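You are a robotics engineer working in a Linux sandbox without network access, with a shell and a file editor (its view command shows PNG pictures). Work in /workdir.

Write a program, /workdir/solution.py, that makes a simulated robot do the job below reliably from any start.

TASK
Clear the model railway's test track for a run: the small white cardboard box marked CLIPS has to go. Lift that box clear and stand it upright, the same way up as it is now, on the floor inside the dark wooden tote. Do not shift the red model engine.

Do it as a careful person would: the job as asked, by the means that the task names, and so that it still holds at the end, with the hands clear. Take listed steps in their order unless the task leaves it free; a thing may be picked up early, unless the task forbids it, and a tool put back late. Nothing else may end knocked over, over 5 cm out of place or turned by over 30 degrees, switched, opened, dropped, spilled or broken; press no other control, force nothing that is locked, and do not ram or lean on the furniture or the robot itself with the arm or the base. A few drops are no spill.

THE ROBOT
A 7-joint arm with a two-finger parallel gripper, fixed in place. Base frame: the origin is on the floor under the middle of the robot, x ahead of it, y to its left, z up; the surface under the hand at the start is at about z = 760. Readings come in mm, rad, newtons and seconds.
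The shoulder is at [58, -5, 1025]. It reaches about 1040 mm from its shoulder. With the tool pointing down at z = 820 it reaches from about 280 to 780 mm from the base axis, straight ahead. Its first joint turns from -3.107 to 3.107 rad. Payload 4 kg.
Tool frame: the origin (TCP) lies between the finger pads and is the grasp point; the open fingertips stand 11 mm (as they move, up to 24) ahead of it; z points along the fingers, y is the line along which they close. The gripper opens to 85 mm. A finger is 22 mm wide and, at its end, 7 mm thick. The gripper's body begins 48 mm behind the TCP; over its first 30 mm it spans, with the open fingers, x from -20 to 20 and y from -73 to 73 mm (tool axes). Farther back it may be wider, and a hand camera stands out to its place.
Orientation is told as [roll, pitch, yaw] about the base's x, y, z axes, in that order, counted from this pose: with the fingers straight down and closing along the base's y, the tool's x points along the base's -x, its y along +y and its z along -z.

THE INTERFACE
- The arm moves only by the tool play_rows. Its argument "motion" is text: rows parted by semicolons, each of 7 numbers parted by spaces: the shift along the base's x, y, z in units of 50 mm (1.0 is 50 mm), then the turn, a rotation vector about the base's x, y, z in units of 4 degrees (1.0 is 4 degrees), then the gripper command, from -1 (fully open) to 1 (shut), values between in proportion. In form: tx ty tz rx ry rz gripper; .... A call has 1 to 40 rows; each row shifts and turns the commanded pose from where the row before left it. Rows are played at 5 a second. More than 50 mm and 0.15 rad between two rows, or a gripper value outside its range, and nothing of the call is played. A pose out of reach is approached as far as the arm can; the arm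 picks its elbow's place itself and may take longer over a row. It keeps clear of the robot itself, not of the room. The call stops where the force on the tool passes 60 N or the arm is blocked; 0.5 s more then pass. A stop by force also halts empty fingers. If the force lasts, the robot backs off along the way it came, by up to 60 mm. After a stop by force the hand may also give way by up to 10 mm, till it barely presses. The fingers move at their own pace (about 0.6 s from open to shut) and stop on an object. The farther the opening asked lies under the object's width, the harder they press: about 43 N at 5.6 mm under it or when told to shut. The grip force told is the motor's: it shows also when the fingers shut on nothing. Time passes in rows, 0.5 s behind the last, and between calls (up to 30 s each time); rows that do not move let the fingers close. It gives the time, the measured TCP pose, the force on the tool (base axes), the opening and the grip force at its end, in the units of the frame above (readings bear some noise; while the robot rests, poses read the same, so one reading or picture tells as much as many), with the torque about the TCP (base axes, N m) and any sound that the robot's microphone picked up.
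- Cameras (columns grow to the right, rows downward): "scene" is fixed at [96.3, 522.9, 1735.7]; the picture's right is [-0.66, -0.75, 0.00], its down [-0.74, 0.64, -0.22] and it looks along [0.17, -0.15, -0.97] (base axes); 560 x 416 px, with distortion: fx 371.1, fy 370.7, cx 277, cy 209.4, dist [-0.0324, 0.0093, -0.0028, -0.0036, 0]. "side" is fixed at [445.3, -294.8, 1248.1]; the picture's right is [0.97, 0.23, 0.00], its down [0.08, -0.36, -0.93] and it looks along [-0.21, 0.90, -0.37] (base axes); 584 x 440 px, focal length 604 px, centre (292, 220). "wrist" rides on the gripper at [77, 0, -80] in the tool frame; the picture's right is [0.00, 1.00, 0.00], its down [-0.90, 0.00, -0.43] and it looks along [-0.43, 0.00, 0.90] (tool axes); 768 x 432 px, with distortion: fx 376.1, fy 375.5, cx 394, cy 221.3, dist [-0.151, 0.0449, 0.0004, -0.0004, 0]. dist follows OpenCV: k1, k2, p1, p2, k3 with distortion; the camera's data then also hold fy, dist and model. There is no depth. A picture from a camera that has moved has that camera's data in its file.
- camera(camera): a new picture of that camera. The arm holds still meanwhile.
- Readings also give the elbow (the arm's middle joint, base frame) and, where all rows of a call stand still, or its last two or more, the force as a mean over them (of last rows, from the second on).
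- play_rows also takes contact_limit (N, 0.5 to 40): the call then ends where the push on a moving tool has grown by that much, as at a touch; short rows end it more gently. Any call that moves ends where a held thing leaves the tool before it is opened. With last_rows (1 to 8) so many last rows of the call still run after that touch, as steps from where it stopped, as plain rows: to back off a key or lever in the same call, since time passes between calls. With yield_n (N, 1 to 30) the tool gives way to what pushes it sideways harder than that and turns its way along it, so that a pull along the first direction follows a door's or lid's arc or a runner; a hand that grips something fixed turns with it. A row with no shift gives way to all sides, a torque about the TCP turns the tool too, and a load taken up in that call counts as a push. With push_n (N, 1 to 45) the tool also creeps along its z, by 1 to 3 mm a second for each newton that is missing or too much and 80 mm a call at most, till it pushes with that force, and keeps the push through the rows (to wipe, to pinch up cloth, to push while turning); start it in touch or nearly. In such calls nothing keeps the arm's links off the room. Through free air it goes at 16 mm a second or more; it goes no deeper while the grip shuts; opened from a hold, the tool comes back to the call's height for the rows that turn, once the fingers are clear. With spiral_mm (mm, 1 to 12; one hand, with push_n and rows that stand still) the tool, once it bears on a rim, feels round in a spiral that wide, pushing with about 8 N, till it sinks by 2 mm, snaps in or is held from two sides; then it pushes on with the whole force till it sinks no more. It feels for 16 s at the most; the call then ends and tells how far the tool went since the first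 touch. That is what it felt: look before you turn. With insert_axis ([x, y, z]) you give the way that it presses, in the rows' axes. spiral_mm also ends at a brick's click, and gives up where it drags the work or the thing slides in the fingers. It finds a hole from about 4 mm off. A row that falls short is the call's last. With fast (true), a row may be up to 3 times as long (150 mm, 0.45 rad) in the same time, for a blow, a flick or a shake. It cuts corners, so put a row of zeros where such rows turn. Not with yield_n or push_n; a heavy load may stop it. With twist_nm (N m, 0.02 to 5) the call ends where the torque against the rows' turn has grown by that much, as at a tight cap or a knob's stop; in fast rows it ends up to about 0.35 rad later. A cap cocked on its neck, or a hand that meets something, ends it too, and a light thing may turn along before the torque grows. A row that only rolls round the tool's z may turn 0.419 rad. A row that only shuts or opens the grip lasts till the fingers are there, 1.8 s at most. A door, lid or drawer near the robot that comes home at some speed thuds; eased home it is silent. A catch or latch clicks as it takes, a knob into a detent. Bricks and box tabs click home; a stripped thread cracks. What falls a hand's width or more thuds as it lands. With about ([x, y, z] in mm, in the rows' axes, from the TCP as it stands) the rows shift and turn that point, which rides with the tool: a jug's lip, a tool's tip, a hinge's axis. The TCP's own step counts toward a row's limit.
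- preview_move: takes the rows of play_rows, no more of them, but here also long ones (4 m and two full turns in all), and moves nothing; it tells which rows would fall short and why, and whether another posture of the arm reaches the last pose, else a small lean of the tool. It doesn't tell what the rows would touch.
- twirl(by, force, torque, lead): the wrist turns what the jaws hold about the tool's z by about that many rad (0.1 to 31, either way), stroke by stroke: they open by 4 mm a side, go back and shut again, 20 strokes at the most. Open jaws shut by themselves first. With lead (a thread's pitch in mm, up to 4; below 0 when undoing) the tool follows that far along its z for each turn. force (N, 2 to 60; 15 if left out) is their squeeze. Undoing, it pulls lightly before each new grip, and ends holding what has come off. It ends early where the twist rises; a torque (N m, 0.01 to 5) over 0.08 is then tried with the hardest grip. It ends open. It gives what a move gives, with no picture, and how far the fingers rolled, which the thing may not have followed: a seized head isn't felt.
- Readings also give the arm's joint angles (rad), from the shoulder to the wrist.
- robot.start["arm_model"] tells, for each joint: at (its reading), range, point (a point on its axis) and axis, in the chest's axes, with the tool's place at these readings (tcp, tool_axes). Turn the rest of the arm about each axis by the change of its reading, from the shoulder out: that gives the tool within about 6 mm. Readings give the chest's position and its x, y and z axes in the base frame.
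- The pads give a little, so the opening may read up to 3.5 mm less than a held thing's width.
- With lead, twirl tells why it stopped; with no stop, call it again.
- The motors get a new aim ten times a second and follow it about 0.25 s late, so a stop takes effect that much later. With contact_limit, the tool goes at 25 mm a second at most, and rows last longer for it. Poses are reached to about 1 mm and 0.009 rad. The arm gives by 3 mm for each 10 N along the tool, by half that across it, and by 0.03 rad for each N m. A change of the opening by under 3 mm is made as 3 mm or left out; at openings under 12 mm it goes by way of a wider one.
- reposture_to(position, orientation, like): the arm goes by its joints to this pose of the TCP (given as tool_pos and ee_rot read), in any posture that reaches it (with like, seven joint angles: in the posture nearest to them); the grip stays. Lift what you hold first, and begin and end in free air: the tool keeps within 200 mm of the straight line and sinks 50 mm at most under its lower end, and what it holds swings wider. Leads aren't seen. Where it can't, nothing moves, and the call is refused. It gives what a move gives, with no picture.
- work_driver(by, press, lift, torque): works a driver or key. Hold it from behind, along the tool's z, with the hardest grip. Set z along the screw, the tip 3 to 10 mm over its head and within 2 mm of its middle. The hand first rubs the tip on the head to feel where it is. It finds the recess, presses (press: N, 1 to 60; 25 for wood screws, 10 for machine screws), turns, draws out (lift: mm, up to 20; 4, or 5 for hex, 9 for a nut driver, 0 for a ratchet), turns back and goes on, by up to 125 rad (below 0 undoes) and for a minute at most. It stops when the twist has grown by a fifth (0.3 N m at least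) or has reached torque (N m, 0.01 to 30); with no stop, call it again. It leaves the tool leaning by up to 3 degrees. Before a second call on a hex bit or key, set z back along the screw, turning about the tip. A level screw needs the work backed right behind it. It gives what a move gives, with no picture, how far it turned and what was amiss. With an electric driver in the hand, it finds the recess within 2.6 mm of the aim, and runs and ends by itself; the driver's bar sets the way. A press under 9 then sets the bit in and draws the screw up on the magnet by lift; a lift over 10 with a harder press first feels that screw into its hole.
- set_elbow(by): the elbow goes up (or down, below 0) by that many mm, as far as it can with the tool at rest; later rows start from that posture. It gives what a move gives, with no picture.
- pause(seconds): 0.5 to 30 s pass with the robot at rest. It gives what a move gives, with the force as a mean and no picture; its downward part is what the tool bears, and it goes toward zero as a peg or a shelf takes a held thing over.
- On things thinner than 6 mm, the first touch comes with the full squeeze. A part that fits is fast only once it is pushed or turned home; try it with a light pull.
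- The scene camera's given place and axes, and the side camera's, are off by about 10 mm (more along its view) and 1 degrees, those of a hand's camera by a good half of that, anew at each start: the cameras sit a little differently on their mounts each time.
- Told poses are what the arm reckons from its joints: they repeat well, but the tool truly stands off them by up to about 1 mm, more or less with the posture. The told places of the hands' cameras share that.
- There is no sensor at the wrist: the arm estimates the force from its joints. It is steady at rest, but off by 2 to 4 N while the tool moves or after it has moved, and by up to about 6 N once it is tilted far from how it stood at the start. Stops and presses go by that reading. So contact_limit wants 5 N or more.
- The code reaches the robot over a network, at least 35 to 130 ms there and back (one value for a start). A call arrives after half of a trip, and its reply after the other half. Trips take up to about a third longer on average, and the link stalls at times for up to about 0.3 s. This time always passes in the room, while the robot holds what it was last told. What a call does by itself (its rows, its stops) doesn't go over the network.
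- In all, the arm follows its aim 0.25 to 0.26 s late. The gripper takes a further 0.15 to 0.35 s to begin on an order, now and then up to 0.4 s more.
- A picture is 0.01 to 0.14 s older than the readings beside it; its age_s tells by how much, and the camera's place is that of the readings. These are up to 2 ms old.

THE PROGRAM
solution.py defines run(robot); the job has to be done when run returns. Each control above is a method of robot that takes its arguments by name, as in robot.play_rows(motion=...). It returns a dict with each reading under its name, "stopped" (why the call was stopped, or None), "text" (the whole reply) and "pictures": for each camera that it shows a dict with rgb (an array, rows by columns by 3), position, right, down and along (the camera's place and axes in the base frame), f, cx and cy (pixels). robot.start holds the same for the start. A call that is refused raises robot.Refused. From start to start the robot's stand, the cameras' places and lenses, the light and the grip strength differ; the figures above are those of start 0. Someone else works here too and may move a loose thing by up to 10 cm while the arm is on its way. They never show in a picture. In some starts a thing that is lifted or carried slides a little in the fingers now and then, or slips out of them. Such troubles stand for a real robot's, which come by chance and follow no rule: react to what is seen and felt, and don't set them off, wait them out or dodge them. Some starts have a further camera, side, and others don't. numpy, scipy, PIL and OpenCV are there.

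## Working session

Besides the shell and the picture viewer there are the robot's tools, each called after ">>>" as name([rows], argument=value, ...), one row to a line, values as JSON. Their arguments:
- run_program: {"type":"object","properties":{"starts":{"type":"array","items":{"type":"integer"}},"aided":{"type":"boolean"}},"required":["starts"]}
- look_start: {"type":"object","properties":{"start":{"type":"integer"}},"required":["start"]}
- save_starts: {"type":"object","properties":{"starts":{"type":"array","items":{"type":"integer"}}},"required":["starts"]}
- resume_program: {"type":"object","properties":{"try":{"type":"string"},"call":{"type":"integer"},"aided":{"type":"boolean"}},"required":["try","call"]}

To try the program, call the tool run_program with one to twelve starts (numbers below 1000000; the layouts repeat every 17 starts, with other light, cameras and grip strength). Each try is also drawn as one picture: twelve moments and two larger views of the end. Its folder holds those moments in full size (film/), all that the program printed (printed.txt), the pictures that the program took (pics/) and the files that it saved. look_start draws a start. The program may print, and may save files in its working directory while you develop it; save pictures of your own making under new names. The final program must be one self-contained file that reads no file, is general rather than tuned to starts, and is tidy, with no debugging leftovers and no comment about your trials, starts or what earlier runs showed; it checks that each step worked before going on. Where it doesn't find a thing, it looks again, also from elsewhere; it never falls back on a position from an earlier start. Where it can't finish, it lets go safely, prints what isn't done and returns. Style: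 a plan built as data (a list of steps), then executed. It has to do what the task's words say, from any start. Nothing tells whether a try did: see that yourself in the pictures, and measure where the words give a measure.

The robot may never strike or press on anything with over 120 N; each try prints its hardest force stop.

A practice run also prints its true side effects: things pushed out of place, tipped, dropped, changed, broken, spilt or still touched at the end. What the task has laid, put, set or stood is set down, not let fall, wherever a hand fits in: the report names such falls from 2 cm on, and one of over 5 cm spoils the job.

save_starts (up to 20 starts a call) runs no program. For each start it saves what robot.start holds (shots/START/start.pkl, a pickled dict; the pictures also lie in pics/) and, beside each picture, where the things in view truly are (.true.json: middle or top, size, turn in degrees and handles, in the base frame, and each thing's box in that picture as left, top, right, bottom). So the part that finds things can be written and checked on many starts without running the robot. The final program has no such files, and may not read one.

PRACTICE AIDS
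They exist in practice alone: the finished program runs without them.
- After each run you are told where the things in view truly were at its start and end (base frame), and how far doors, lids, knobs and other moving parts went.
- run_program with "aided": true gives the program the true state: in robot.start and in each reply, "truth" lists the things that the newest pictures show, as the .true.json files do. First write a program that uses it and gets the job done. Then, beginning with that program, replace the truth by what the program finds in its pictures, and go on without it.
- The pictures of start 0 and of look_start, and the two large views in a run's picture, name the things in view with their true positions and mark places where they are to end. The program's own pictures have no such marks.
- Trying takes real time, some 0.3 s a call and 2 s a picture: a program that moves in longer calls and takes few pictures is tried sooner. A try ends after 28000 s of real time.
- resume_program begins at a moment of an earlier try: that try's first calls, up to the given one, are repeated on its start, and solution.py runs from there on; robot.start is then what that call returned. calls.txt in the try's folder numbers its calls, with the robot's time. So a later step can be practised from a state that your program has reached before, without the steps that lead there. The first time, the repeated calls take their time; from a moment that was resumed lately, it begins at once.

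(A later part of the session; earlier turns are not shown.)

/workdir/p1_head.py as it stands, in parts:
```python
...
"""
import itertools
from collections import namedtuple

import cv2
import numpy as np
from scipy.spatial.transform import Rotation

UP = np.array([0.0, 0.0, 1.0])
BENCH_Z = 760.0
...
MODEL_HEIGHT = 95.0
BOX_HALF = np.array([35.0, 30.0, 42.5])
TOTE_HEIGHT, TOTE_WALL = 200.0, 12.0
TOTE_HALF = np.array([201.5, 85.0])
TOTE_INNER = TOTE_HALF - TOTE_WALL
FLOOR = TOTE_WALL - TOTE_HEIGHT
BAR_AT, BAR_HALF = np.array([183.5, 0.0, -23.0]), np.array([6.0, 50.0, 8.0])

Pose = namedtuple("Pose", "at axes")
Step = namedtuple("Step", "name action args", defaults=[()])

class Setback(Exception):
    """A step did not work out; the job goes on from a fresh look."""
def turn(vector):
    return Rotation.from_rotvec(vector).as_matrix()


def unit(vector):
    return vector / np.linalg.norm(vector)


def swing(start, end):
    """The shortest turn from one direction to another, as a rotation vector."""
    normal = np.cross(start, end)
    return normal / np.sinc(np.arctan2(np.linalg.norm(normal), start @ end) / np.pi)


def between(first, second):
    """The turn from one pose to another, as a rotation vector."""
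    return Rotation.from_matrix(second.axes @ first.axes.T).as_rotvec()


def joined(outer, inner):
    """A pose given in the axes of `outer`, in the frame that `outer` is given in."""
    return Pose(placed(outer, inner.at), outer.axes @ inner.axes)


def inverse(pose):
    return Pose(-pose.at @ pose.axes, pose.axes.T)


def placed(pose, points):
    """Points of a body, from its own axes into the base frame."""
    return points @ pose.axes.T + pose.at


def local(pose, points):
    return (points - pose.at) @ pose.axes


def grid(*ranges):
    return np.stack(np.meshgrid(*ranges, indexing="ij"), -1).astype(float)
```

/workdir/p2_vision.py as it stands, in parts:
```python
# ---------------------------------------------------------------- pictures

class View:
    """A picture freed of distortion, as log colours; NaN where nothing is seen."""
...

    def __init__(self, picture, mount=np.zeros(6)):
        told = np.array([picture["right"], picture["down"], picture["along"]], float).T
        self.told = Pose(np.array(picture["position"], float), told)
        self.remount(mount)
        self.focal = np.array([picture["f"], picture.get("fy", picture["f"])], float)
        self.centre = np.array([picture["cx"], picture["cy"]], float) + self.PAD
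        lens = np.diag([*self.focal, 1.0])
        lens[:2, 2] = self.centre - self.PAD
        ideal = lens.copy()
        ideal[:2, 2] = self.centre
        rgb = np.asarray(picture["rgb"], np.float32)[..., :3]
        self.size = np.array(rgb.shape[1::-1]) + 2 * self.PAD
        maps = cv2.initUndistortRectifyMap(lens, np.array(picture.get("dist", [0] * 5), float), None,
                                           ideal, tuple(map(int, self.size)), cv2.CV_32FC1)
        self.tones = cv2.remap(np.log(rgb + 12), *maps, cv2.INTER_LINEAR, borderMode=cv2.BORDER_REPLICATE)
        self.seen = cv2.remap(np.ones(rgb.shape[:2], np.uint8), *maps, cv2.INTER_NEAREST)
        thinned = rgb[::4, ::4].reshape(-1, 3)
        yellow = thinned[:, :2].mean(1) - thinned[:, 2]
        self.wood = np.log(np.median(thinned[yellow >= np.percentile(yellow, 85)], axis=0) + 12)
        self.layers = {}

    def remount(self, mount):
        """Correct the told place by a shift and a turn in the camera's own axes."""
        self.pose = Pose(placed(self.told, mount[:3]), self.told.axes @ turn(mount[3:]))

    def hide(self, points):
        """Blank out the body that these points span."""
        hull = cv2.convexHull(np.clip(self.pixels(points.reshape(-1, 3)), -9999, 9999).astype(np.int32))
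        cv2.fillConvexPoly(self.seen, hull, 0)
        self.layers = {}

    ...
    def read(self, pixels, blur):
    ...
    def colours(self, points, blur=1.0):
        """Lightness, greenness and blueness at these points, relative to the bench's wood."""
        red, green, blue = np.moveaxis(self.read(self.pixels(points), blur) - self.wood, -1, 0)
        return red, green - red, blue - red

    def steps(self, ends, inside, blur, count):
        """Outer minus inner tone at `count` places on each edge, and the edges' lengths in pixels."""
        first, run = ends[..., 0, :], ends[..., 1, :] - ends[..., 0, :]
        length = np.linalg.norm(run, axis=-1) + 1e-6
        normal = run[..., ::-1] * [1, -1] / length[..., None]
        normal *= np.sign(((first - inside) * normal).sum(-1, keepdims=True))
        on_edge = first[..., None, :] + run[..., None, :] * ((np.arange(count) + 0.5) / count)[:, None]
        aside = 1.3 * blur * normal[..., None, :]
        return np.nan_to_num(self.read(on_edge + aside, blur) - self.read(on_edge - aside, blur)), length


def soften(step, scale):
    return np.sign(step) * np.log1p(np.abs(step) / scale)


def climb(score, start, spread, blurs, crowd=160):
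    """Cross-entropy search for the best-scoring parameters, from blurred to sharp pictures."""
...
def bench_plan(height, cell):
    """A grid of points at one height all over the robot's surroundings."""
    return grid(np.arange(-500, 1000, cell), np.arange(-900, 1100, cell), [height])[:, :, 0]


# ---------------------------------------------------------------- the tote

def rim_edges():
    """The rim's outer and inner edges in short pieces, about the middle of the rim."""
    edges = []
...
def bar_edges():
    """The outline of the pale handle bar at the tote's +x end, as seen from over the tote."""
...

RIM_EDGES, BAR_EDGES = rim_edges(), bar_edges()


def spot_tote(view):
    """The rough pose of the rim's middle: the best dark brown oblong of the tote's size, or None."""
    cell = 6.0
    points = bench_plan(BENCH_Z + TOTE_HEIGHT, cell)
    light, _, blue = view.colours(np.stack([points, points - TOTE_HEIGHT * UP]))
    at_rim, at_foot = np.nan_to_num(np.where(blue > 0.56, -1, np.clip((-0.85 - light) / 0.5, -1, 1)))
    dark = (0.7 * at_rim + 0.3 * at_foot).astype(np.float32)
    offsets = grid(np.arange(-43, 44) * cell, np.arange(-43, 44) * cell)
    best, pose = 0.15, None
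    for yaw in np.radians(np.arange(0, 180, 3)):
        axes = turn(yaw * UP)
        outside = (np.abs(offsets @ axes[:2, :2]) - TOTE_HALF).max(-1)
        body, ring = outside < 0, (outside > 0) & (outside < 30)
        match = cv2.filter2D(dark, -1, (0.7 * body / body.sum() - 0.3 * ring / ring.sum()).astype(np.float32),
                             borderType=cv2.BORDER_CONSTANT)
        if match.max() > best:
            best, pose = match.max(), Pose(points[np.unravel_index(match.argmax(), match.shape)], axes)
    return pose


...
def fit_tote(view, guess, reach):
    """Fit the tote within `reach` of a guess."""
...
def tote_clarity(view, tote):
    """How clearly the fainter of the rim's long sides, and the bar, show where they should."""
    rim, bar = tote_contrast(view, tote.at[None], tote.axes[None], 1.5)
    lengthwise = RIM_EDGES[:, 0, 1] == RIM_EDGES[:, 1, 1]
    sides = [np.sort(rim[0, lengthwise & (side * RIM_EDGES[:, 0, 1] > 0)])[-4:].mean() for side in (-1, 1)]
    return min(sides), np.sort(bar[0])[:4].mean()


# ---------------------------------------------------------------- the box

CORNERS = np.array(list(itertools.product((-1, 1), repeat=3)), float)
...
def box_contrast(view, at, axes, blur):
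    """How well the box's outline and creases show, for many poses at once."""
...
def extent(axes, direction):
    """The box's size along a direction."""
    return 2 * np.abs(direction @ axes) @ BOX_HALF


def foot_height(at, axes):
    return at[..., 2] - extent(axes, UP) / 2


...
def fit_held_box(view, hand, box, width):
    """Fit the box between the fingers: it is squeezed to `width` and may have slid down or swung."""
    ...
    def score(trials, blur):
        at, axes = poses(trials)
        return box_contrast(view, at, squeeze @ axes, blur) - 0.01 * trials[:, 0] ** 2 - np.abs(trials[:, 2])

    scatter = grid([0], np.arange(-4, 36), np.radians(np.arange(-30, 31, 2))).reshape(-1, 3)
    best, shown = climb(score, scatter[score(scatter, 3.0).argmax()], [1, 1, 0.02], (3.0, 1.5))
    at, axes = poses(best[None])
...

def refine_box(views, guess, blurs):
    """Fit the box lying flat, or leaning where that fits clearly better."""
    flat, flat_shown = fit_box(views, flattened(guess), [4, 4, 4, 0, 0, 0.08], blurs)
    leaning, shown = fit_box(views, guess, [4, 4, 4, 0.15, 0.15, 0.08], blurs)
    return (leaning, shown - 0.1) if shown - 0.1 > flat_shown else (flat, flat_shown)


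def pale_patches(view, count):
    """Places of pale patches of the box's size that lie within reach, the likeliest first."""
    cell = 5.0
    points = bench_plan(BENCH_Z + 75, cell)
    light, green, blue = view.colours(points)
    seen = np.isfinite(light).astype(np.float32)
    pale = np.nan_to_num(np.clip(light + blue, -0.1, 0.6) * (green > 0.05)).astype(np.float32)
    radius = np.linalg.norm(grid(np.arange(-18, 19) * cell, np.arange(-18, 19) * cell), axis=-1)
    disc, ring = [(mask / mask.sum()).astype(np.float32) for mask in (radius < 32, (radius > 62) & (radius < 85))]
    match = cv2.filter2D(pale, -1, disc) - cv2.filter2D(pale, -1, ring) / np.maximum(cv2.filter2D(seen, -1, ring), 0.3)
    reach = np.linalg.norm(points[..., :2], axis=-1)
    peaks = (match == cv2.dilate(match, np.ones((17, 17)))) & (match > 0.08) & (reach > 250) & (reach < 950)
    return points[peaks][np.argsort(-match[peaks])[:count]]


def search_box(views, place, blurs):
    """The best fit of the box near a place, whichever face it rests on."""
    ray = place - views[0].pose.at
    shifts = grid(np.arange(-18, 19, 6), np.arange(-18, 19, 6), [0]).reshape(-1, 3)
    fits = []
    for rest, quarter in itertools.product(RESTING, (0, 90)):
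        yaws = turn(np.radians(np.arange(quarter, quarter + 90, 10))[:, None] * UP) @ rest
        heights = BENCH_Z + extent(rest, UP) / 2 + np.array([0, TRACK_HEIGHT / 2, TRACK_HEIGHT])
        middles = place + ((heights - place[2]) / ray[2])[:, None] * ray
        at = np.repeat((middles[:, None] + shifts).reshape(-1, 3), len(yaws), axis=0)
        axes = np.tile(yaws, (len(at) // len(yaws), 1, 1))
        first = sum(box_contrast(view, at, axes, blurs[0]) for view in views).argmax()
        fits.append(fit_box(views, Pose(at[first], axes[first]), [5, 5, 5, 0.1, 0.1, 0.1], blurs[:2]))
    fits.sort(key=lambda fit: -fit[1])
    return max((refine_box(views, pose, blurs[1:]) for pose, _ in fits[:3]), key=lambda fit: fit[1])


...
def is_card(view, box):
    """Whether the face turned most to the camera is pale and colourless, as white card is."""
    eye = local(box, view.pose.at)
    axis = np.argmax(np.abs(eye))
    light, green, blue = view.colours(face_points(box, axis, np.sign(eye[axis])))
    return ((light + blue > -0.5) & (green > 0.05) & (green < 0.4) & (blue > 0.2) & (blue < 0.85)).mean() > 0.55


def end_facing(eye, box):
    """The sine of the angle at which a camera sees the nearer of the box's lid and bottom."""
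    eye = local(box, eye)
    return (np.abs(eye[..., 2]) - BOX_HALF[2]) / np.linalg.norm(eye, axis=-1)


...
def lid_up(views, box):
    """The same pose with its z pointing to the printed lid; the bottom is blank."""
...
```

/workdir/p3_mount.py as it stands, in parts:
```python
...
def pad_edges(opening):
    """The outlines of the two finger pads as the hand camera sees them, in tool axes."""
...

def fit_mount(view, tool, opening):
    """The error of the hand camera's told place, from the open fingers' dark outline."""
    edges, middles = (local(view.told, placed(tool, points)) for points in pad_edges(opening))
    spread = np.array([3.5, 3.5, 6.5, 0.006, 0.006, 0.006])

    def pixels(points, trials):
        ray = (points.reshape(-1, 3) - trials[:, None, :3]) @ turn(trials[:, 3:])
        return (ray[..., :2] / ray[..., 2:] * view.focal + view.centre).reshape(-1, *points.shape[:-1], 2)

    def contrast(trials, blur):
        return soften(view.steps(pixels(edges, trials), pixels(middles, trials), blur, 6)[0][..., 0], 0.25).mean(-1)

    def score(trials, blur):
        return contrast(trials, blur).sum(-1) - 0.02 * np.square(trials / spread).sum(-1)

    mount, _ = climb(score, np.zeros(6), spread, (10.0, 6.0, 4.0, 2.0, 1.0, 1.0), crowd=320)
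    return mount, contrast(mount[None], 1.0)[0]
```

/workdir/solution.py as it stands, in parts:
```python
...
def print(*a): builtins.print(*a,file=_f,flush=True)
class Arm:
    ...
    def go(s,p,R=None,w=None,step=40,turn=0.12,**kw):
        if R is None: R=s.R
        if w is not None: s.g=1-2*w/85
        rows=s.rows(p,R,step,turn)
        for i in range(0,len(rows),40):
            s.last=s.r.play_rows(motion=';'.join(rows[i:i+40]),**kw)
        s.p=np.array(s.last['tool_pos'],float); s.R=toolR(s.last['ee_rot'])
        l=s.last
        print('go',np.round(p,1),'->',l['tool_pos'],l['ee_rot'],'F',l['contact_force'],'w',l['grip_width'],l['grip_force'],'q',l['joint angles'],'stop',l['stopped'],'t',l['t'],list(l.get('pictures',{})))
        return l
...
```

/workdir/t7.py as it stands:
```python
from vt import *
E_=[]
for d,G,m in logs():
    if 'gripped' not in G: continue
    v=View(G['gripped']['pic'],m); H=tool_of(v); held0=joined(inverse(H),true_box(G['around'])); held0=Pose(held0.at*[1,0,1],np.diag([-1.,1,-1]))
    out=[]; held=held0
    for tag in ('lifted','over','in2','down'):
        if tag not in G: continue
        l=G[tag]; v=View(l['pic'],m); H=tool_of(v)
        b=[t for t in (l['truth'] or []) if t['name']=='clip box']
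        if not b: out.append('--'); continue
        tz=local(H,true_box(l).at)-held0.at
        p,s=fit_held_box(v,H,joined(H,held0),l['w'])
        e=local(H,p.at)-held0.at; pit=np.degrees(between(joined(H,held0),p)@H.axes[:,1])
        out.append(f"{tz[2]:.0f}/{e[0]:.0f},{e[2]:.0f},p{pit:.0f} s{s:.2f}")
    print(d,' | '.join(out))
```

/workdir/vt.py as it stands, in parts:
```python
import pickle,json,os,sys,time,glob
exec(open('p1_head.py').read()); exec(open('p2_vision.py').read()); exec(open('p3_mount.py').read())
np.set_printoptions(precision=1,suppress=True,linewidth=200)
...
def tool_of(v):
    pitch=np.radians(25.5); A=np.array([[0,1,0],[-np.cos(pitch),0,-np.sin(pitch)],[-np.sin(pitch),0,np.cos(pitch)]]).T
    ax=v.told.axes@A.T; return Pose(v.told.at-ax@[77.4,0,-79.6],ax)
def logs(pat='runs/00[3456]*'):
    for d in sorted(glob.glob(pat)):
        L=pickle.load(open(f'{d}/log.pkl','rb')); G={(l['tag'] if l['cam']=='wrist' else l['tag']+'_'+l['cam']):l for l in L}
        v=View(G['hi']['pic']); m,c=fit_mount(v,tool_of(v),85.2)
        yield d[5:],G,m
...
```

```bash
cd /workdir
python3 - <<'E'
s=open('p2_vision.py').read()
s=s.replace('''        return box_contrast(view, at, squeeze @ axes, blur) - 0.01 * trials[:, 0] ** 2 - np.abs(trials[:, 2])

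    scatter = grid([0], np.arange(-4, 36), np.radians(np.arange(-30, 31, 2))).reshape(-1, 3)
''','''        unlikely = 0.15 * np.tanh(np.abs(trials[:, 0]) / 6) + np.abs(trials[:, 2])
        return box_contrast(view, at, squeeze @ axes, blur) - unlikely

    drops = np.arange(-4, 36)
    scatter = np.concatenate([grid([0], drops, np.radians(np.arange(-30, 31, 2))).reshape(-1, 3),
                              grid(np.arange(-30, 31, 2), drops, [0]).reshape(-1, 3)])
''')
s=s.replace('''    def steps(self, ends''','''    def shows_wood(self, points):
        light, green, blue = self.colours(points)
        return (light > -0.9) & (np.abs(green) < 0.12) & (blue < 0.25)

    def steps(self, ends''')
s=s.replace('''# ---------------------------------------------------------------- the box
''','''def floor_things(view, tote):
    """Where the middle lane of the tote's floor is seen, and where something pale or blue lies on it."""
    light, _, blue = view.colours(placed(tote, FLOOR_PLAN))
    seen = np.isfinite(light)
    things = np.zeros_like(seen)
    for shade, least in ((light, 0.3), (blue, 0.25)):
        shade = np.nan_to_num(shade, nan=-9).astype(np.float32)
        things |= cv2.morphologyEx(np.where(seen, shade, 9), cv2.MORPH_TOPHAT, np.ones((25, 25))) > least
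    lane = seen & (np.abs(FLOOR_PLAN[..., 1]) < BOX_HALF[1] + 8)
    return lane, things & lane


def free_spot(view, tote):
    """The place along the tote where box and hand have most room, and the gap left to things on the floor."""
    taken = FLOOR_PLAN[floor_things(view, tote)[1]][:, 0]
    spots = np.arange(LAST_SPOT, 45, -1.0)
    gaps = np.abs(spots[:, None] - taken).min(1, initial=999) - BOX_HALF[0]
    best = np.minimum(np.minimum(gaps, LAST_SPOT - spots), LAST_SPOT - USUAL_SPOT).argmax()
    return spots[best], gaps[best]


def tote_changed(before, after, tote):
    """Whether the rim or the things on the floor have left their places between two pictures."""
    (seen_before, earlier), (seen_after, later) = floor_things(before, tote), floor_things(after, tote)
    near_earlier, near_later = (cv2.dilate(things.astype(np.uint8), np.ones((7, 7))) > 0 for things in (earlier, later))
    strays = ((earlier & ~near_later) | (later & ~near_earlier)) & seen_before & seen_after
    return strays.sum() > 25 or tote_clarity(after, tote)[0] < 0.8 * tote_clarity(before, tote)[0]


def ground(tote, points):
    """The height that the hand has to keep above at these points: over bench, rim or tote floor."""
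    along, across = np.abs(local(tote, points)[:, :2]).T + 2.5
    under_bar = (along > BAR_AT[0] - BAR_HALF[0]) & (across < BAR_HALF[1] + 5)
    inside = (along < TOTE_INNER[0]) & (across < TOTE_INNER[1]) & ~under_bar
    return np.where(inside | ~over_tote(tote, points, 10), BENCH_Z + 18, tote.at[2] + 5)


def over_tote(tote, points, margin=0.0):
    return (np.abs(local(tote, points)[..., :2]) < TOTE_HALF + margin).all(-1)


# ---------------------------------------------------------------- the box
''')
s=s.replace("RIM_EDGES, BAR_EDGES = rim_edges(), bar_edges()\n","RIM_EDGES, BAR_EDGES = rim_edges(), bar_edges()\nFLOOR_PLAN = grid(np.arange(-10, 172, 2), np.arange(-62, 63, 2), [FLOOR])[:, :, 0]\n")
s=s.replace('''        match = cv2.filter2D(dark, -1, (0.7 * body / body.sum() - 0.3 * ring / ring.sum()).astype(np.float32),
                             borderType=cv2.BORDER_CONSTANT)
''','''        pattern = (0.7 * body / body.sum() - 0.3 * ring / ring.sum()).astype(np.float32)
        match = cv2.filter2D(dark, -1, pattern, borderType=cv2.BORDER_CONSTANT) * within_reach(points)
''')
s=s.replace('''    reach = np.linalg.norm(points[..., :2], axis=-1)
    peaks = (match == cv2.dilate(match, np.ones((17, 17)))) & (match > 0.08) & (reach > 250) & (reach < 950)
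''','''    peaks = (match == cv2.dilate(match, np.ones((17, 17)))) & (match > 0.08) & within_reach(points)
''')
s=s.replace('''[height])[:, :, 0]

''','''[height])[:, :, 0]


def within_reach(points):
    return np.abs(np.linalg.norm(points[..., :2], axis=-1) - 620) < 330

''',1)
open('p2_vision.py','w').write(s)

s=open('p3_mount.py').read()
a=s.index('def fit_mount(')
s=s[:a]+'''def fit_mount(views, hand, opening):
    """The error of the hand camera's told place, from the open fingers' dark outline, and how well that shows.

    `hand` is the hand's pose in the last of the views.
    """
    lens = views[-1]
    edges, middles = (local(lens.told, placed(hand, points)) for points in pad_edges(opening))
    spread = np.array([3.5, 3.5, 6.5, 0.006, 0.006, 0.006])

    def pixels(points, trials):
        ray = (points.reshape(-1, 3) - trials[:, None, :3]) @ turn(trials[:, 3:])
        return (ray[..., :2] / ray[..., 2:] * lens.focal + lens.centre).reshape(-1, *points.shape[:-1], 2)

    def score(trials, blur):
        steps = [view.steps(pixels(edges, trials), pixels(middles, trials), blur, 6)[0][..., 0] for view in views]
        return soften(np.array(steps), 0.25).mean((0, 2, 3)) - 0.002 * np.square(trials / spread).sum(-1)

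    return climb(score, np.zeros(6), spread, (10.0, 6.0, 4.0, 2.0, 1.0, 1.0), crowd=320)
'''
open('p3_mount.py','w').write(s)

s=open('p1_head.py').read()
s=s.replace('''
Pose = namedtuple''','''USUAL_SPOT, LAST_SPOT, BAR_LOOKOUT = 111.0, 124.0, 230.0

DOWN = np.diag([-1.0, 1.0, -1.0])
WIDE = 85.0
WRIST_BACK = 310.0
CAMERA_AT = np.array([77.0, 0.0, -80.0])
EASY_REACH, FULL_REACH = 712.0, 728.0
GUARD_Z = BENCH_Z + TOTE_HEIGHT
TRAVEL_Z = GUARD_Z + 115
USUAL_TWIST = -np.pi / 2
GRIP_DEPTH, SQUEEZE, HOVER = 22.0, 5.5, 75.0

Pose = namedtuple''')
s=s.replace("import numpy as np\n","import numpy as np\nfrom numpy.linalg import norm\n")
s=s.replace('''def unit(vector):
    return vector / np.linalg.norm(vector)


''','')
s=s.replace('''def placed(pose, points):''','''def shifted(pose, shift):
    return Pose(pose.at + shift, pose.axes)


def backed(hand, distance):
    return shifted(hand, -distance * hand.axes[:, 2])


def close(first, second, distance, angle):
    return norm(first.at - second.at) < distance and norm(between(first, second)) < angle


def placed(pose, points):''')
open('p1_head.py','w').write(s)
for f in ('p1_head.py','p2_vision.py'):
    s=open(f).read().replace('np.linalg.norm(','norm('); open(f,'w').write(s)
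s=open('vt.py').read().replace("fit_mount(v,tool_of(v),85.2)","fit_mount([v],tool_of(v),85.2)"); open('vt.py','w').write(s)
E
cat > p4_arm.py <<'E'


# ---------------------------------------------------------------- the arm

class Arm:
    """Moves the hand along checked paths and keeps the newest readings."""

    def __init__(self, robot):
        self.robot, self.readings, self.opening = robot, dict(robot.start), WIDE
        self.shoulder = np.add(robot.start["chest position"], robot.start["arm_model"]["point"][1])

    @property
    def pose(self):
        turned = Rotation.from_euler("xyz", self.readings["ee_rot"]).as_matrix()
        return Pose(np.array(self.readings["tool_pos"], float), turned @ DOWN)

    @property
    def holds(self):
        return self.readings["grip_force"] > 3.5 and self.readings["grip_width"] > self.opening + 0.5

    def look(self, camera):
        self.readings.update(self.robot.camera(camera=camera))
        view = View(self.readings["pictures"][camera])
        if camera != "wrist":
            joints = np.array([backed(self.pose, 40).at, backed(self.pose, WRIST_BACK).at, self.readings["elbow"],
                               self.shoulder, self.shoulder - 150 * UP])
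            for link in range(4):
                view.hide(joints[link:link + 2, None] + 50 * CORNERS)
        return view

    def play(self, path, step, **limits):
        """Follow straight pieces in rows of at most `step`; tells why the arm stopped early, if it did."""
        rows = []
        for start, end in zip([self.pose, *path], path):
            shift, spin = end.at - start.at, between(start, end)
            count = int(max(norm(shift) / step, norm(spin) / 0.12)) + 1
            row = [*shift / count / 50, *np.degrees(spin) / count / 4, 1 - 2 * self.opening / WIDE]
            rows += [" ".join(f"{value:.5f}" for value in row)] * count
        for first in range(0, len(rows), 40):
            self.readings.update(self.robot.play_rows(motion="; ".join(rows[first:first + 40]), **limits))
            if self.readings["stopped"]:
                break
        return self.readings["stopped"]

    def move(self, path, step=35.0, **limits):
        stopped = self.play(path, step, **limits)
        if stopped or not close(self.pose, path[-1], 8, 0.06):
            raise Setback(stopped or "the hand fell short of its aim")

    def set_opening(self, opening):
        self.opening = opening
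        self.play([self.pose] * 3, 1.0)

    def polar(self, hand):
        """The wrist's bearing and distance from the shoulder, the hand's height, its twist and its tilt.

        The twist is counted from the bearing; the last joint has its stops near 0 and a full turn below.
        """
        x, y, _ = backed(hand, WRIST_BACK).at - self.shoulder
        tilt = swing(-UP, hand.axes[:, 2])
        level = turn(-tilt) @ hand.axes @ DOWN
        twist = (np.arctan2(level[1, 0], level[0, 0]) - np.arctan2(y, x)) % -(2 * np.pi)
        return np.array([np.arctan2(y, x), np.hypot(x, y), hand.at[2], twist, *tilt[:2]])

    def from_polar(self, bearing, distance, height, twist, tilt_x=0.0, tilt_y=0.0):
        """The hand's pose at such a place, drawn in toward the shoulder where the reach ends."""
        axes = turn([tilt_x, tilt_y, 0]) @ turn((bearing + twist) * UP) @ DOWN
        rise = height - WRIST_BACK * axes[2, 2] - self.shoulder[2]
        distance = min(distance, np.sqrt(EASY_REACH ** 2 - rise ** 2))
        wrist = self.shoulder + [distance * np.cos(bearing), distance * np.sin(bearing), rise]
        return backed(Pose(wrist, axes), -WRIST_BACK)

    def at_height(self, hand, height):
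        return self.from_polar(*self.polar(shifted(hand, (height - hand.at[2]) * UP)))

    def rise(self, back_off=0.0):
        """Go straight up to travelling height, after backing off along the fingers."""
        if self.pose.at[2] < TRAVEL_Z - 10:
            start = backed(self.pose, min(back_off, TRAVEL_Z - self.pose.at[2]))
            heights = np.linspace(start.at[2], TRAVEL_Z, 4)[1:]
            self.move([start] + [self.at_height(start, height) for height in heights], 28.0)

    def travel(self, goal):
        """Go to travelling height over a pose, in an arc that keeps the last joint off its stops."""
        self.rise()
        first, last = self.polar(self.pose), self.polar(self.at_height(goal, TRAVEL_Z))
        first[3] += 2 * np.pi * round((self.readings["joint angles"][6] - np.pi - first[3]) / (2 * np.pi))
        count = int(np.abs(last - first)[[0, 3, 4, 5]].max() / 0.3) + 1
        self.move([self.from_polar(*place) for place in np.linspace(first, last, count + 1)[1:]])

    def sink(self, goal):
        """Go down to a pose, feeling for contact below the tote's rim; tells of a touch or another stop."""
        self.move([self.at_height(goal, max(GUARD_Z, goal.at[2]))], 28.0)
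        return self.play([goal], 10.0, contact_limit=8)

    def viewpoint(self, place, offset, twist=USUAL_TWIST):
        """The hand upright at travelling height, by `offset` in its own axes beside a place."""
        x, y, _ = place - self.shoulder
        axes = turn((np.arctan2(y, x) + twist) * UP) @ DOWN
        return self.at_height(Pose(place + axes[:, :2] @ offset, axes), TRAVEL_Z)


# ---------------------------------------------------------------- grasps

def all_grasps():
    """Hand poses in the box's axes: closing across its width or length, and coming from any side."""
    for axis, side, pitch in itertools.product((1, 0), (1, -1), np.radians(np.arange(0, 360, 22.5))):
        closing = side * np.eye(3)[axis]
        along = turn(pitch * closing) @ -UP
        yield Pose(along * (GRIP_DEPTH - np.abs(along) @ BOX_HALF),
                   np.column_stack([np.cross(closing, along), closing, along]))


def grasp_width(grasp):
    return extent(np.eye(3), grasp.axes[:, 1])


@functools.lru_cache
def hand_points(opening):
    """Points about 10 mm apart that fill fingers, knuckles, camera and wrist, in tool axes."""
    knuckle = np.interp(opening, (70, WIDE), (67, 73))
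    halves = [((-11, opening / 2, -5), (11, opening / 2 + 8, 18)), ((-13, opening / 2, -28), (13, knuckle - 8, -10)),
              ((-19, 0, -90), (19, knuckle, -28)), ((-53, 0, -118), (97, 22, -82)),
              ((-45, 0, -162), (78, 45, -133)), ((-45, 0, -340), (45, 45, -90))]
    points = np.concatenate([grid(*(np.linspace(a, b, int(b - a) // 10 + 2) for a, b in zip(*half))).reshape(-1, 3)
                             for half in halves])
    return np.concatenate([points, points * [1, -1, 1]])


def resting(foot, axes):
    """The box's pose when it rests on a point with these axes."""
    return Pose(foot + extent(axes, UP) / 2 * UP, axes)
E
cat > p5_job.py <<'E'


# ---------------------------------------------------------------- the job

class Job:
    """What is known of the room, and the actions that the plans are made of."""

    def __init__(self, robot):
        self.arm = Arm(robot)
        self.mount = None
        self.box = self.box_views = None
        self.home = self.home_views = None
        self.tote = self.tote_view = None
        self.grasp = self.origin = self.goal = None
        self.held = self.held_view = None
        self.ends_tried = self.regrips = 0
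        self.blocked = []

    @property
    def done(self):
        """Whether the box stands lid up and level on the tote's floor."""
        on_floor = abs(foot_height(*self.box) - self.tote.at[2] - FLOOR) < 7
        return over_tote(self.tote, self.box.at, -TOTE_WALL) and on_floor and self.box.axes[2, 2] > np.cos(0.07)

    # Looking

    def wrist_view(self, stand=None):
        if stand:
            self.arm.travel(stand)
        view = self.arm.look("wrist")
        if self.mount is not None:
            view.remount(self.mount)
        return view

    def overviews(self):
        """Wide pictures of the bench, first from where the arm is, then from other stands."""
        scene = View(self.arm.robot.start["pictures"]["scene"]).pose
        x, y, _ = backed(scene, (scene.at[2] - BENCH_Z) / scene.axes[2, 2]).at - self.arm.shoulder
        self.arm.rise()
        yield self.arm.look("scene")
        for aside in (-0.65, 0.65, 0.0):
            self.arm.travel(self.arm.from_polar(np.arctan2(y, x) + aside, 540, TRAVEL_Z, USUAL_TWIST))
            yield self.arm.look("scene")
            yield self.wrist_view()

    def box_places(self):
        """Places where the box may be: the last known one, then whatever looks like it."""
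        if self.box:
            yield self.box.at
        for view in self.overviews():
            fits = [search_box([view], patch) for patch in pale_patches(view, 3)]
            for box, shown in sorted(fits, key=lambda fit: -fit[1]):
                if shown > 1.2 and is_card(view, box):
                    yield box.at

    def measure_box(self):
        """Fit the box in two pictures from above, and tell which end is its lid."""
        for place in self.box_places():
            views = [self.wrist_view(self.arm.viewpoint(place, offset)) for offset in ((0, -100), (0, 0))]
            if not self.calibrated(views):
                continue
            fits = [search_box(views[::-1], patch) for patch in pale_patches(views[-1], 2)]
            box, shown = max(fits, key=lambda fit: fit[1], default=(None, 0))
            if shown > 1.2 and is_card(views[-1], box):
                if max(end_facing(view.pose.at, box) for view in views) < 0.4:
                    views.append(self.wrist_view(self.end_viewpoint(box)))
                self.box, self.box_views = lid_up(views, box), views
                return
        raise Setback("the box is not to be seen")

    def calibrated(self, views):
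        """Find the hand camera's true place, once, from the fingers in these pictures."""
        if self.mount is None:
            mount, shown = fit_mount(views, self.arm.pose, self.arm.readings["grip_width"])
            if shown > 0.6:
                self.mount = mount
                for view in views:
                    view.remount(mount)
        return self.mount is not None

    def end_viewpoint(self, box):
        """The stand with the best sight of the lid or bottom of a box that lies on its side."""
        def merit(stand):
            sight = np.linspace(box.at, placed(stand, CAMERA_AT), 60)
            hidden = self.tote is not None and (sight[:, 2] < ground(self.tote, sight)).any()
            return end_facing(sight[-1], box) - hidden - 0.03 * abs(self.arm.polar(stand)[3] - USUAL_TWIST)

        offsets = (150, 0), (90, 160), (90, -160), (0, 220), (0, -220)
        twists = USUAL_TWIST, -np.pi, -1.5 * np.pi
        return max((self.arm.viewpoint(box.at, *way) for way in itertools.product(offsets, twists)), key=merit)

    def measure_tote(self):
        """Fit the end of the tote that is to take the box: the nearer one, unless that proved full."""
        for guess in itertools.chain([self.tote], map(spot_tote, self.overviews())):
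            if guess:
                near_end = local(guess, self.box.at if self.home is None else self.home)[0] > 0
                if near_end == self.ends_tried % 2:
                    guess = Pose(guess.at, guess.axes * [-1, -1, 1])
                if self.survey(guess, USUAL_SPOT):
                    return
        raise Setback("the tote is not to be seen")

    def survey(self, tote, along):
        """Look into the tote from `along` its length, till two fits in a row agree."""
        for attempt in range(4):
            view = self.wrist_view(joined(tote, Pose(np.array([along, 0, 0]), DOWN)))
            self.hide_box(view)
            before, tote = tote, fit_tote(view, tote, 40 if attempt else 80)
            clear = min(tote_clarity(view, tote)) > 0.75
            if attempt and not clear:
                break
            if attempt and close(before, tote, 5, 0.02):
                self.tote, self.tote_view = tote, view
                return True
        return False

    def hide_box(self, view):
        box = joined(self.arm.pose, self.held) if self.held else self.box
        view.hide(placed(box, CORNERS * (BOX_HALF + 4)))

    # Choosing

    def choose_route(self):
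        """Choose a grasp and a goal: in the tote if one grasp serves there, else a better start for it."""
        if self.home is None:
            self.home, self.home_views = self.box.at - extent(self.box.axes, UP) / 2 * UP, self.box_views
        picks = [(self.strain(joined(self.box, grasp), grasp), grasp) for grasp in all_grasps()]
        routes = [(60 * detours + cost + self.strain(joined(goal, grasp), grasp), grasp, goal)
                  for detours, goal in self.goals() for cost, grasp in picks if cost < np.inf]
        cost, grasp, goal = min(routes, key=lambda route: route[0], default=(np.inf, None, None))
        if cost == np.inf:
            raise Setback("the hand cannot get round the box where it lies")
        self.grasp, self.goal = grasp, goal

    def goals(self):
        """Poses to bring the box to, each with the number of moves that would have to follow."""
        spot = self.tote_spot(self.tote_view)
        for yaw in (0, np.pi):
            yield 0, resting(spot, self.tote.axes @ turn(yaw * UP))
        for yaw in np.radians(np.arange(0, 360, 30)):
            yield 1, resting(self.home, turn(yaw * UP))
        homeward = (self.arm.shoulder - self.home) * [1, 1, 0]
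        for yaw in np.radians(np.arange(0, 360, 90)):
            lid_homeward = turn(swing(UP, homeward / norm(homeward))) @ turn((np.arctan2(*homeward[1::-1]) + yaw) * UP)
            yield 2, resting(self.home, lid_homeward)

    def tote_spot(self, view):
        along, gap = free_spot(view, self.tote)
        if gap < 4 and self.ends_tried < 2:
            self.ends_tried += 1
            raise Setback("there is no room at this end of the tote")
        return placed(self.tote, np.array([along, 0, FLOOR]))

    def open_width(self, hand, grasp):
        """How wide the fingers may open: between the tote's walls only just clear of the box."""
        return grasp_width(grasp) + 9 if over_tote(self.tote, hand.at) else WIDE

    def strain(self, hand, grasp):
        """How crowded and awkward a pose of the hand is; infinite where it cannot go."""
        way_in = [backed(hand, distance) for distance in (0, HOVER / 2, HOVER)]
        reaches = [norm(backed(pose, WRIST_BACK).at - self.arm.shoulder) for pose in way_in]
        _, _, _, twist, *tilt = self.arm.polar(hand)
        if norm(tilt) > 1.1 or abs(twist + np.pi) > np.pi - 0.5 or min(reaches) < 300 or max(reaches) > FULL_REACH:
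            return np.inf
        points = np.concatenate([placed(pose, hand_points(self.open_width(hand, grasp))) for pose in way_in])
        if (points[:, 2] < ground(self.tote, points)).any():
            return np.inf
        low = points[(points[:, 2] < BENCH_Z + MODEL_HEIGHT) & ~over_tote(self.tote, points)]
        free = np.any([view.shows_wood(low) for view in self.home_views + self.box_views], axis=0)
        failures = sum(close(hand, pose, 15, 0.2) for pose in self.blocked)
        return (0.5 * (~free).sum() + 40 * failures + 5 * norm(tilt) + abs(twist - USUAL_TWIST)
                + 0.2 * grasp_width(grasp) + 0.02 * abs(reaches[0] - 550))

    # Moving the box

    def hover(self):
        """Stop short of the box and make sure that it is still there."""
        hand = joined(self.box, self.grasp)
        self.arm.travel(backed(hand, HOVER))
        self.arm.opening = self.open_width(hand, self.grasp)
        stopped = self.arm.sink(backed(hand, HOVER))
        if stopped:
            self.blocked.append(hand)
            raise Setback(stopped)
        box, shown = refine_box([self.wrist_view()], self.box)
        if shown < 0.9 or not close(box, self.box, 12, 0.2):
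            raise Setback("the box is no longer where it was")
        self.box = box

    def reach_round(self):
        hand = joined(self.box, self.grasp)
        try:
            self.arm.move([backed(hand, HOVER - 15), hand], 10.0, contact_limit=8)
        except Setback:
            self.blocked.append(hand)
            raise

    def grip(self):
        """Close to just under the box's width: a shut grip would crush the card."""
        width = grasp_width(self.grasp)
        self.arm.set_opening(width - SQUEEZE)
        if self.arm.holds and self.arm.readings["grip_force"] < 9:
            self.arm.set_opening(width - SQUEEZE - 3)
        if not self.arm.holds or self.arm.readings["grip_width"] > width + 3:
            raise Setback("the fingers do not sit on the box's sides")
        self.origin, self.held = self.box, inverse(self.grasp)

    def lift(self):
        self.arm.rise()

    def check_hold(self):
        """Feel that the box is still held, and see how it sits between the fingers."""
        self.held_view = self.wrist_view()
        if not self.arm.holds:
            raise Setback("the box has slipped out")
        hand = self.arm.pose
        box, shown = fit_held_box(self.held_view, hand, joined(hand, inverse(self.grasp)),
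                                  self.arm.readings["grip_width"])
        if shown > 0.7:
            self.held = joined(inverse(hand), box)

    def check_slide(self):
        if self.regrips < 2 and not close(self.held, inverse(self.grasp), 12, 0.2):
            self.regrips += 1
            raise Setback("the box has slid in the fingers and needs a new grip")

    def hand_goal(self):
        return joined(self.goal, inverse(self.held))

    def carry(self):
        self.arm.travel(self.hand_goal())

    def check_goal(self):
        """Before going down into the tote, make sure that it is where it was and has room."""
        if not over_tote(self.tote, self.goal.at):
            return
        turned = self.tote.axes.T @ self.goal.axes
        self.hide_box(self.held_view)
        if tote_changed(self.tote_view, self.held_view, self.tote):
            if not self.survey(self.tote, BAR_LOOKOUT):
                raise Setback("the tote has moved")
            self.arm.travel(joined(self.tote, Pose(np.array([USUAL_SPOT, 0, 0]), DOWN)))
            self.check_hold()
            self.hide_box(self.held_view)
        self.goal = resting(self.tote_spot(self.held_view), self.tote.axes @ turned)
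        if self.strain(self.hand_goal(), self.grasp) == np.inf:
            raise Setback("the hand does not fit into the tote as it holds the box")
        if not close(self.arm.pose, self.arm.at_height(self.hand_goal(), TRAVEL_Z), 4, 0.03):
            self.carry()

    def lower(self):
        """Go down till the box touches, the last of the way slowly."""
        hand = self.hand_goal()
        if not self.arm.sink(shifted(hand, 8 * UP)):
            self.arm.play([shifted(hand, -8 * UP)], 2.0, contact_limit=6)

    def check_touch(self):
        height = joined(self.arm.pose, self.held).at[2] - self.goal.at[2]
        if abs(height) > 6:
            raise Setback(f"the box stopped {height:.0f} mm off the height where it should stand")

    def put_back(self):
        """Bring a box that is still held back to where it was taken from."""
        if self.held and self.arm.holds:
            self.goal = self.origin
            self.carry()
            self.lower()

    def let_go(self):
        if self.held:
            self.box, self.held = joined(self.arm.pose, self.held), None
        if self.arm.opening < WIDE:
            self.arm.set_opening(self.open_width(self.arm.pose, self.grasp))

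    def withdraw(self):
        self.arm.rise(HOVER)
        if self.arm.opening < WIDE:
            self.arm.set_opening(WIDE)


# ---------------------------------------------------------------- the plan

SURVEY = [
    Step("find the box", Job.measure_box),
    Step("find the tote", Job.measure_tote),
]
TRANSFER = [
    Step("choose a grasp and a goal", Job.choose_route),
    Step("come to the box", Job.hover),
    Step("reach round the box", Job.reach_round),
    Step("grip the box", Job.grip),
    Step("lift the box", Job.lift),
    Step("keep hold of the box", Job.check_hold),
    Step("keep the box well in the fingers", Job.check_slide),
    Step("carry the box", Job.carry),
    Step("keep hold of the box", Job.check_hold),
    Step("confirm the goal", Job.check_goal),
    Step("lower the box", Job.lower),
    Step("keep hold of the box", Job.check_hold),
    Step("set the box down", Job.check_touch),
    Step("let go", Job.let_go),
    Step("withdraw", Job.withdraw),
    Step("see how the box stands", Job.measure_box),
]
RELEASE = [
    Step("put the box back", Job.put_back),
    Step("let go", Job.let_go),
    Step("withdraw", Job.withdraw),
]
MOST_PLANS = 16


def execute(plan, job):
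    """Carry out the steps in their order; gives False at the first one that fails."""
    for step in plan:
        try:
            step.action(job)
        except (Setback, job.arm.robot.Refused) as trouble:
            print(f"Could not {step.name}: {trouble}")
            return False
    return True


def run(robot):
    job, plan = Job(robot), SURVEY
    for _ in range(MOST_PLANS):
        if not execute(plan, job):
            plan = RELEASE + SURVEY
        elif job.done:
            print("Done: the box stands upright on the tote's floor.")
            return
        else:
            plan = TRANSFER
    execute(RELEASE, job)
    print("Not done: the box does not stand upright on the tote's floor.")
E
python3 - <<'E'
s=open('p1_head.py').read()
s=s.replace("import itertools\n","import functools\nimport itertools\n").replace('Step = namedtuple("Step", "name action args", defaults=[()])','Step = namedtuple("Step", "name action")')
open('p1_head.py','w').write(s)
s=open('p2_vision.py').read()
s=s.replace('''def refine_box(views, guess, blurs):
    """Fit the box lying flat, or leaning where that fits clearly better."""
''','''def box_blurs(view, place):
    """Blurs in pixels that suit the box's size in the picture, coarse to fine."""
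    scale = view.focal[0] / norm(place - view.pose.at)
    return [max(1.0, round(scale * blur)) for blur in (5.0, 2.5, 1.0)]


def refine_box(views, guess):
    """Fit the box lying flat, or leaning where that fits clearly better."""
    blurs = box_blurs(views[0], guess.at)
''').replace("def search_box(views, place, blurs):","def search_box(views, place):").replace("    ray = place - views[0].pose.at\n","    ray, blurs = place - views[0].pose.at, box_blurs(views[0], place)\n").replace("refine_box(views, pose, blurs[1:])","refine_box(views, pose)")
s=s.replace("def __init__(self, picture, mount=np.zeros(6)):","def __init__(self, picture):").replace("        self.told = Pose(np.array(picture[\"position\"], float), told)\n        self.remount(mount)\n","        self.pose = self.told = Pose(np.array(picture[\"position\"], float), told)\n")
open('p2_vision.py','w').write(s)
s=open('vt.py').read()
s=s.replace("exec(open('p3_mount.py').read())","exec(open('p3_mount.py').read()); exec(open('p4_arm.py').read()); exec(open('p5_job.py').read())\n_V=View\ndef View(p,m=None):\n    v=_V(p)\n    if m is not None: v.remount(m)\n    return v")
open('vt.py','w').write(s)
E
cat > dev.py <<'E'


# ---- dev hooks
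import pickle, builtins
np.set_printoptions(precision=1, suppress=True, linewidth=200)
_f = open("trace.txt", "w")
def trace(*a): builtins.print(*a, file=_f, flush=True)
def _pose(p): return f"{p.at} x{p.axes[:,0].round(2).tolist()} z{p.axes[:,2].round(2).tolist()}"
def _fmt(v):
    if isinstance(v, Pose): return _pose(v)
    if isinstance(v, tuple): return " ".join(map(_fmt, v))
    if isinstance(v, (float, np.floating)): return f"{v:.2f}"
    return str(v)
def _watch(name):
    f = globals()[name]
    def g(*a, **k):
        r = f(*a, **k); trace("     ", name, _fmt(r)); return r
    globals()[name] = g
for _n in "search_box fit_tote tote_clarity fit_mount fit_held_box free_spot tote_changed print_strength is_card spot_tote".split(): _watch(_n)
_LOG = []
_play, _look, _execute, _run = Arm.play, Arm.look, execute, run
def play(self, path, step, **k):
    r = _play(self, path, step, **k); d = self.readings
    trace("   play", path[-1].at, "->", d["tool_pos"], d["ee_rot"], "F", d["contact_force"], "w", d["grip_width"], d["grip_force"], "q", d["joint angles"], "t", d["t"], r or "", "THUD" if "thud" in d["text"] else "")
    return r
def look(self, c):
    v = _look(self, c); d = self.readings
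    _LOG.append(dict(tag=_STEP[0], cam=c, pic=d["pictures"][c], pos=d["tool_pos"], rot=d["ee_rot"], w=d["grip_width"], elbow=d["elbow"], truth=d.get("truth")))
    trace("   look", len(_LOG) - 1, c, [(t["name"], t.get("centre"), t["yaw"], t.get("tilt")) for t in d.get("truth") or [] if t["name"] == "clip box"])
    return v
Arm.play, Arm.look = play, look
_STEP = [""]
HOOKS = {}
def execute(plan, job):
    def wrap(s):
        def act(j):
            _STEP[0] = s.action.__name__; trace(s.name)
            if _STEP[0] in HOOKS: HOOKS.pop(_STEP[0])(j)
            try: s.action(j)
            except Setback as e: trace("  SETBACK", e); raise
            if _STEP[0] in ("measure_box", "hover"): trace("    box", _pose(j.box))
            if _STEP[0] == "choose_route": trace("    pick", _pose(joined(j.box, j.grasp)), round(j.strain(joined(j.box, j.grasp), j.grasp), 1), "goal", _pose(j.goal), "hand", _pose(joined(j.goal, j.grasp)), round(j.strain(joined(j.goal, j.grasp), j.grasp), 1))
        return Step(s.name, act)
    return _execute([wrap(s) for s in plan], job)
def run(robot):
    try: _run(robot)
    finally: pickle.dump(_LOG, open("log.pkl", "wb"))
E
cat > build.sh <<'E'
#!/bin/sh
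cd /workdir; cat p1_head.py p2_vision.py p3_mount.py p4_arm.py p5_job.py > solution.py
for f in "$@"; do cat $f.py >> solution.py; done
python3 -m py_compile solution.py
E
chmod +x build.sh; ./build.sh dev; wc -l solution.py; python3 t7.py | awk 'NR%3==1'
python3 - <<'E'
import sys; sys.path.insert(0,'/workdir')
from vt import *
R=[]
for s in sorted(int(x) for x in os.listdir('shots')):
    d=pickle.load(open(f'shots/{s}/start.pkl','rb'))
    class Rb: start=d
    a=Arm(Rb); p=a.polar(a.pose); sc=View(d['pictures']['scene']).pose
    x,y,_=backed(sc,(sc.at[2]-BENCH_Z)/sc.axes[2,2]).at-a.shoulder
    R.append([d['joint angles'][6]-np.pi-p[3],np.degrees(p[0]),p[1],np.degrees(np.arctan2(y,x)),np.hypot(x,y)])
R=np.array(R); print(R.min(0),R.max(0))
E
```

```text
1015 solution.py
003_start0 -0/1,-1,p0 s1.19 | -1/1,-1,p0 s1.64 | -1/1,-1,p0 s1.86 | -1/1,-0,p-0 s1.65
004_start10 -1/-1,0,p-1 s1.24 | -0/-1,1,p-0 s1.77 | -1/-1,0,p-1 s1.95 | -1/-1,0,p-0 s1.74
004_start13 6/1,6,p-1 s1.42 | 6/1,6,p-0 s2.15 | 6/1,6,p-0 s2.44 | 5/1,6,p-0 s2.18
004_start4 -1/1,-0,p0 s1.26 | 2/1,2,p0 s1.81 | 1/0,2,p0 s1.90 | 1/0,2,p-0 s1.69
004_start7 -1/-0,-0,p-1 s1.16 | -1/-0,0,p-0 s1.71 | -0/-0,0,p-0 s1.79 | -1/-0,-0,p-1 s1.58
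005_start13 17/2,17,p-0 s1.38 | 239/26,2,p1 s0.68
005_start17 -0/0,-0,p-0 s1.28 | -0/0,-0,p-0 s1.70 | -0/0,-0,p-0 s1.88 | -1/0,-0,p-0 s1.63
006_start20 -1/-1,-0,p-1 s1.04 | -1/-1,-0,p-1 s1.53 | -0/-1,-1,p-1 s1.57 | -1/-1,-0,p-1 s1.44
006_start23 117/-3,26,p-8 s0.87
006_start26 -1/-0,-0,p-1 s1.31 | -0/-0,0,p-0 s1.84 | -0/-0,0,p-0 s2.05 | -1/-0,0,p-0 s1.80
006_start29 -1/1,-1,p-0 s1.13 | -0/1,-1,p-0 s1.55 | -1/1,-1,p-0 s1.69 | -1/0,-1,p-0 s1.51
[ -0.4  18.7 366.9  48.7 389. ] [  0.  107.8 495.2  78.9 518.7]
```

>>> run_program(starts=[0], aided=true)

```text
start 0: the program ran to its end; ended at 86 s after 53 calls; force stops 0; side effects: none; picture: runs/008_start0/film.png
truly, at the start (base frame, mm): clip box middle [537.0, 410.0, 827.0], turned -45.0 degrees; wooden tote top [127.0, 566.0, 772.0], turned 45.0 degrees; model engine middle [396.0, 552.0, 818.0], turned -45.0 degrees
truly, at the end (base frame, mm): clip box middle [206.0, 485.0, 814.0], turned -45.0 degrees; wooden tote top [127.0, 566.0, 772.0], turned 45.0 degrees; model engine middle [396.0, 552.0, 818.0], turned -45.0 degrees; wooden tote middle [127.0, 566.0, 860.0], turned 45.0 degrees; servo motor middle [161.0, 533.0, 787.0], turned 118.0 degrees; hobby motor middle [93.0, 599.0, 779.0], turned 128.0 degrees; model test track middle [466.0, 481.0, 804.0], turned -45.0 degrees
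truly, parts that move: model test track throttle turns from 0 (shut) to 140 (open) degrees: 70 at the start, 70 to 70 on the way, 70 at the end
Done: the box stands upright on the tote's floor.
```

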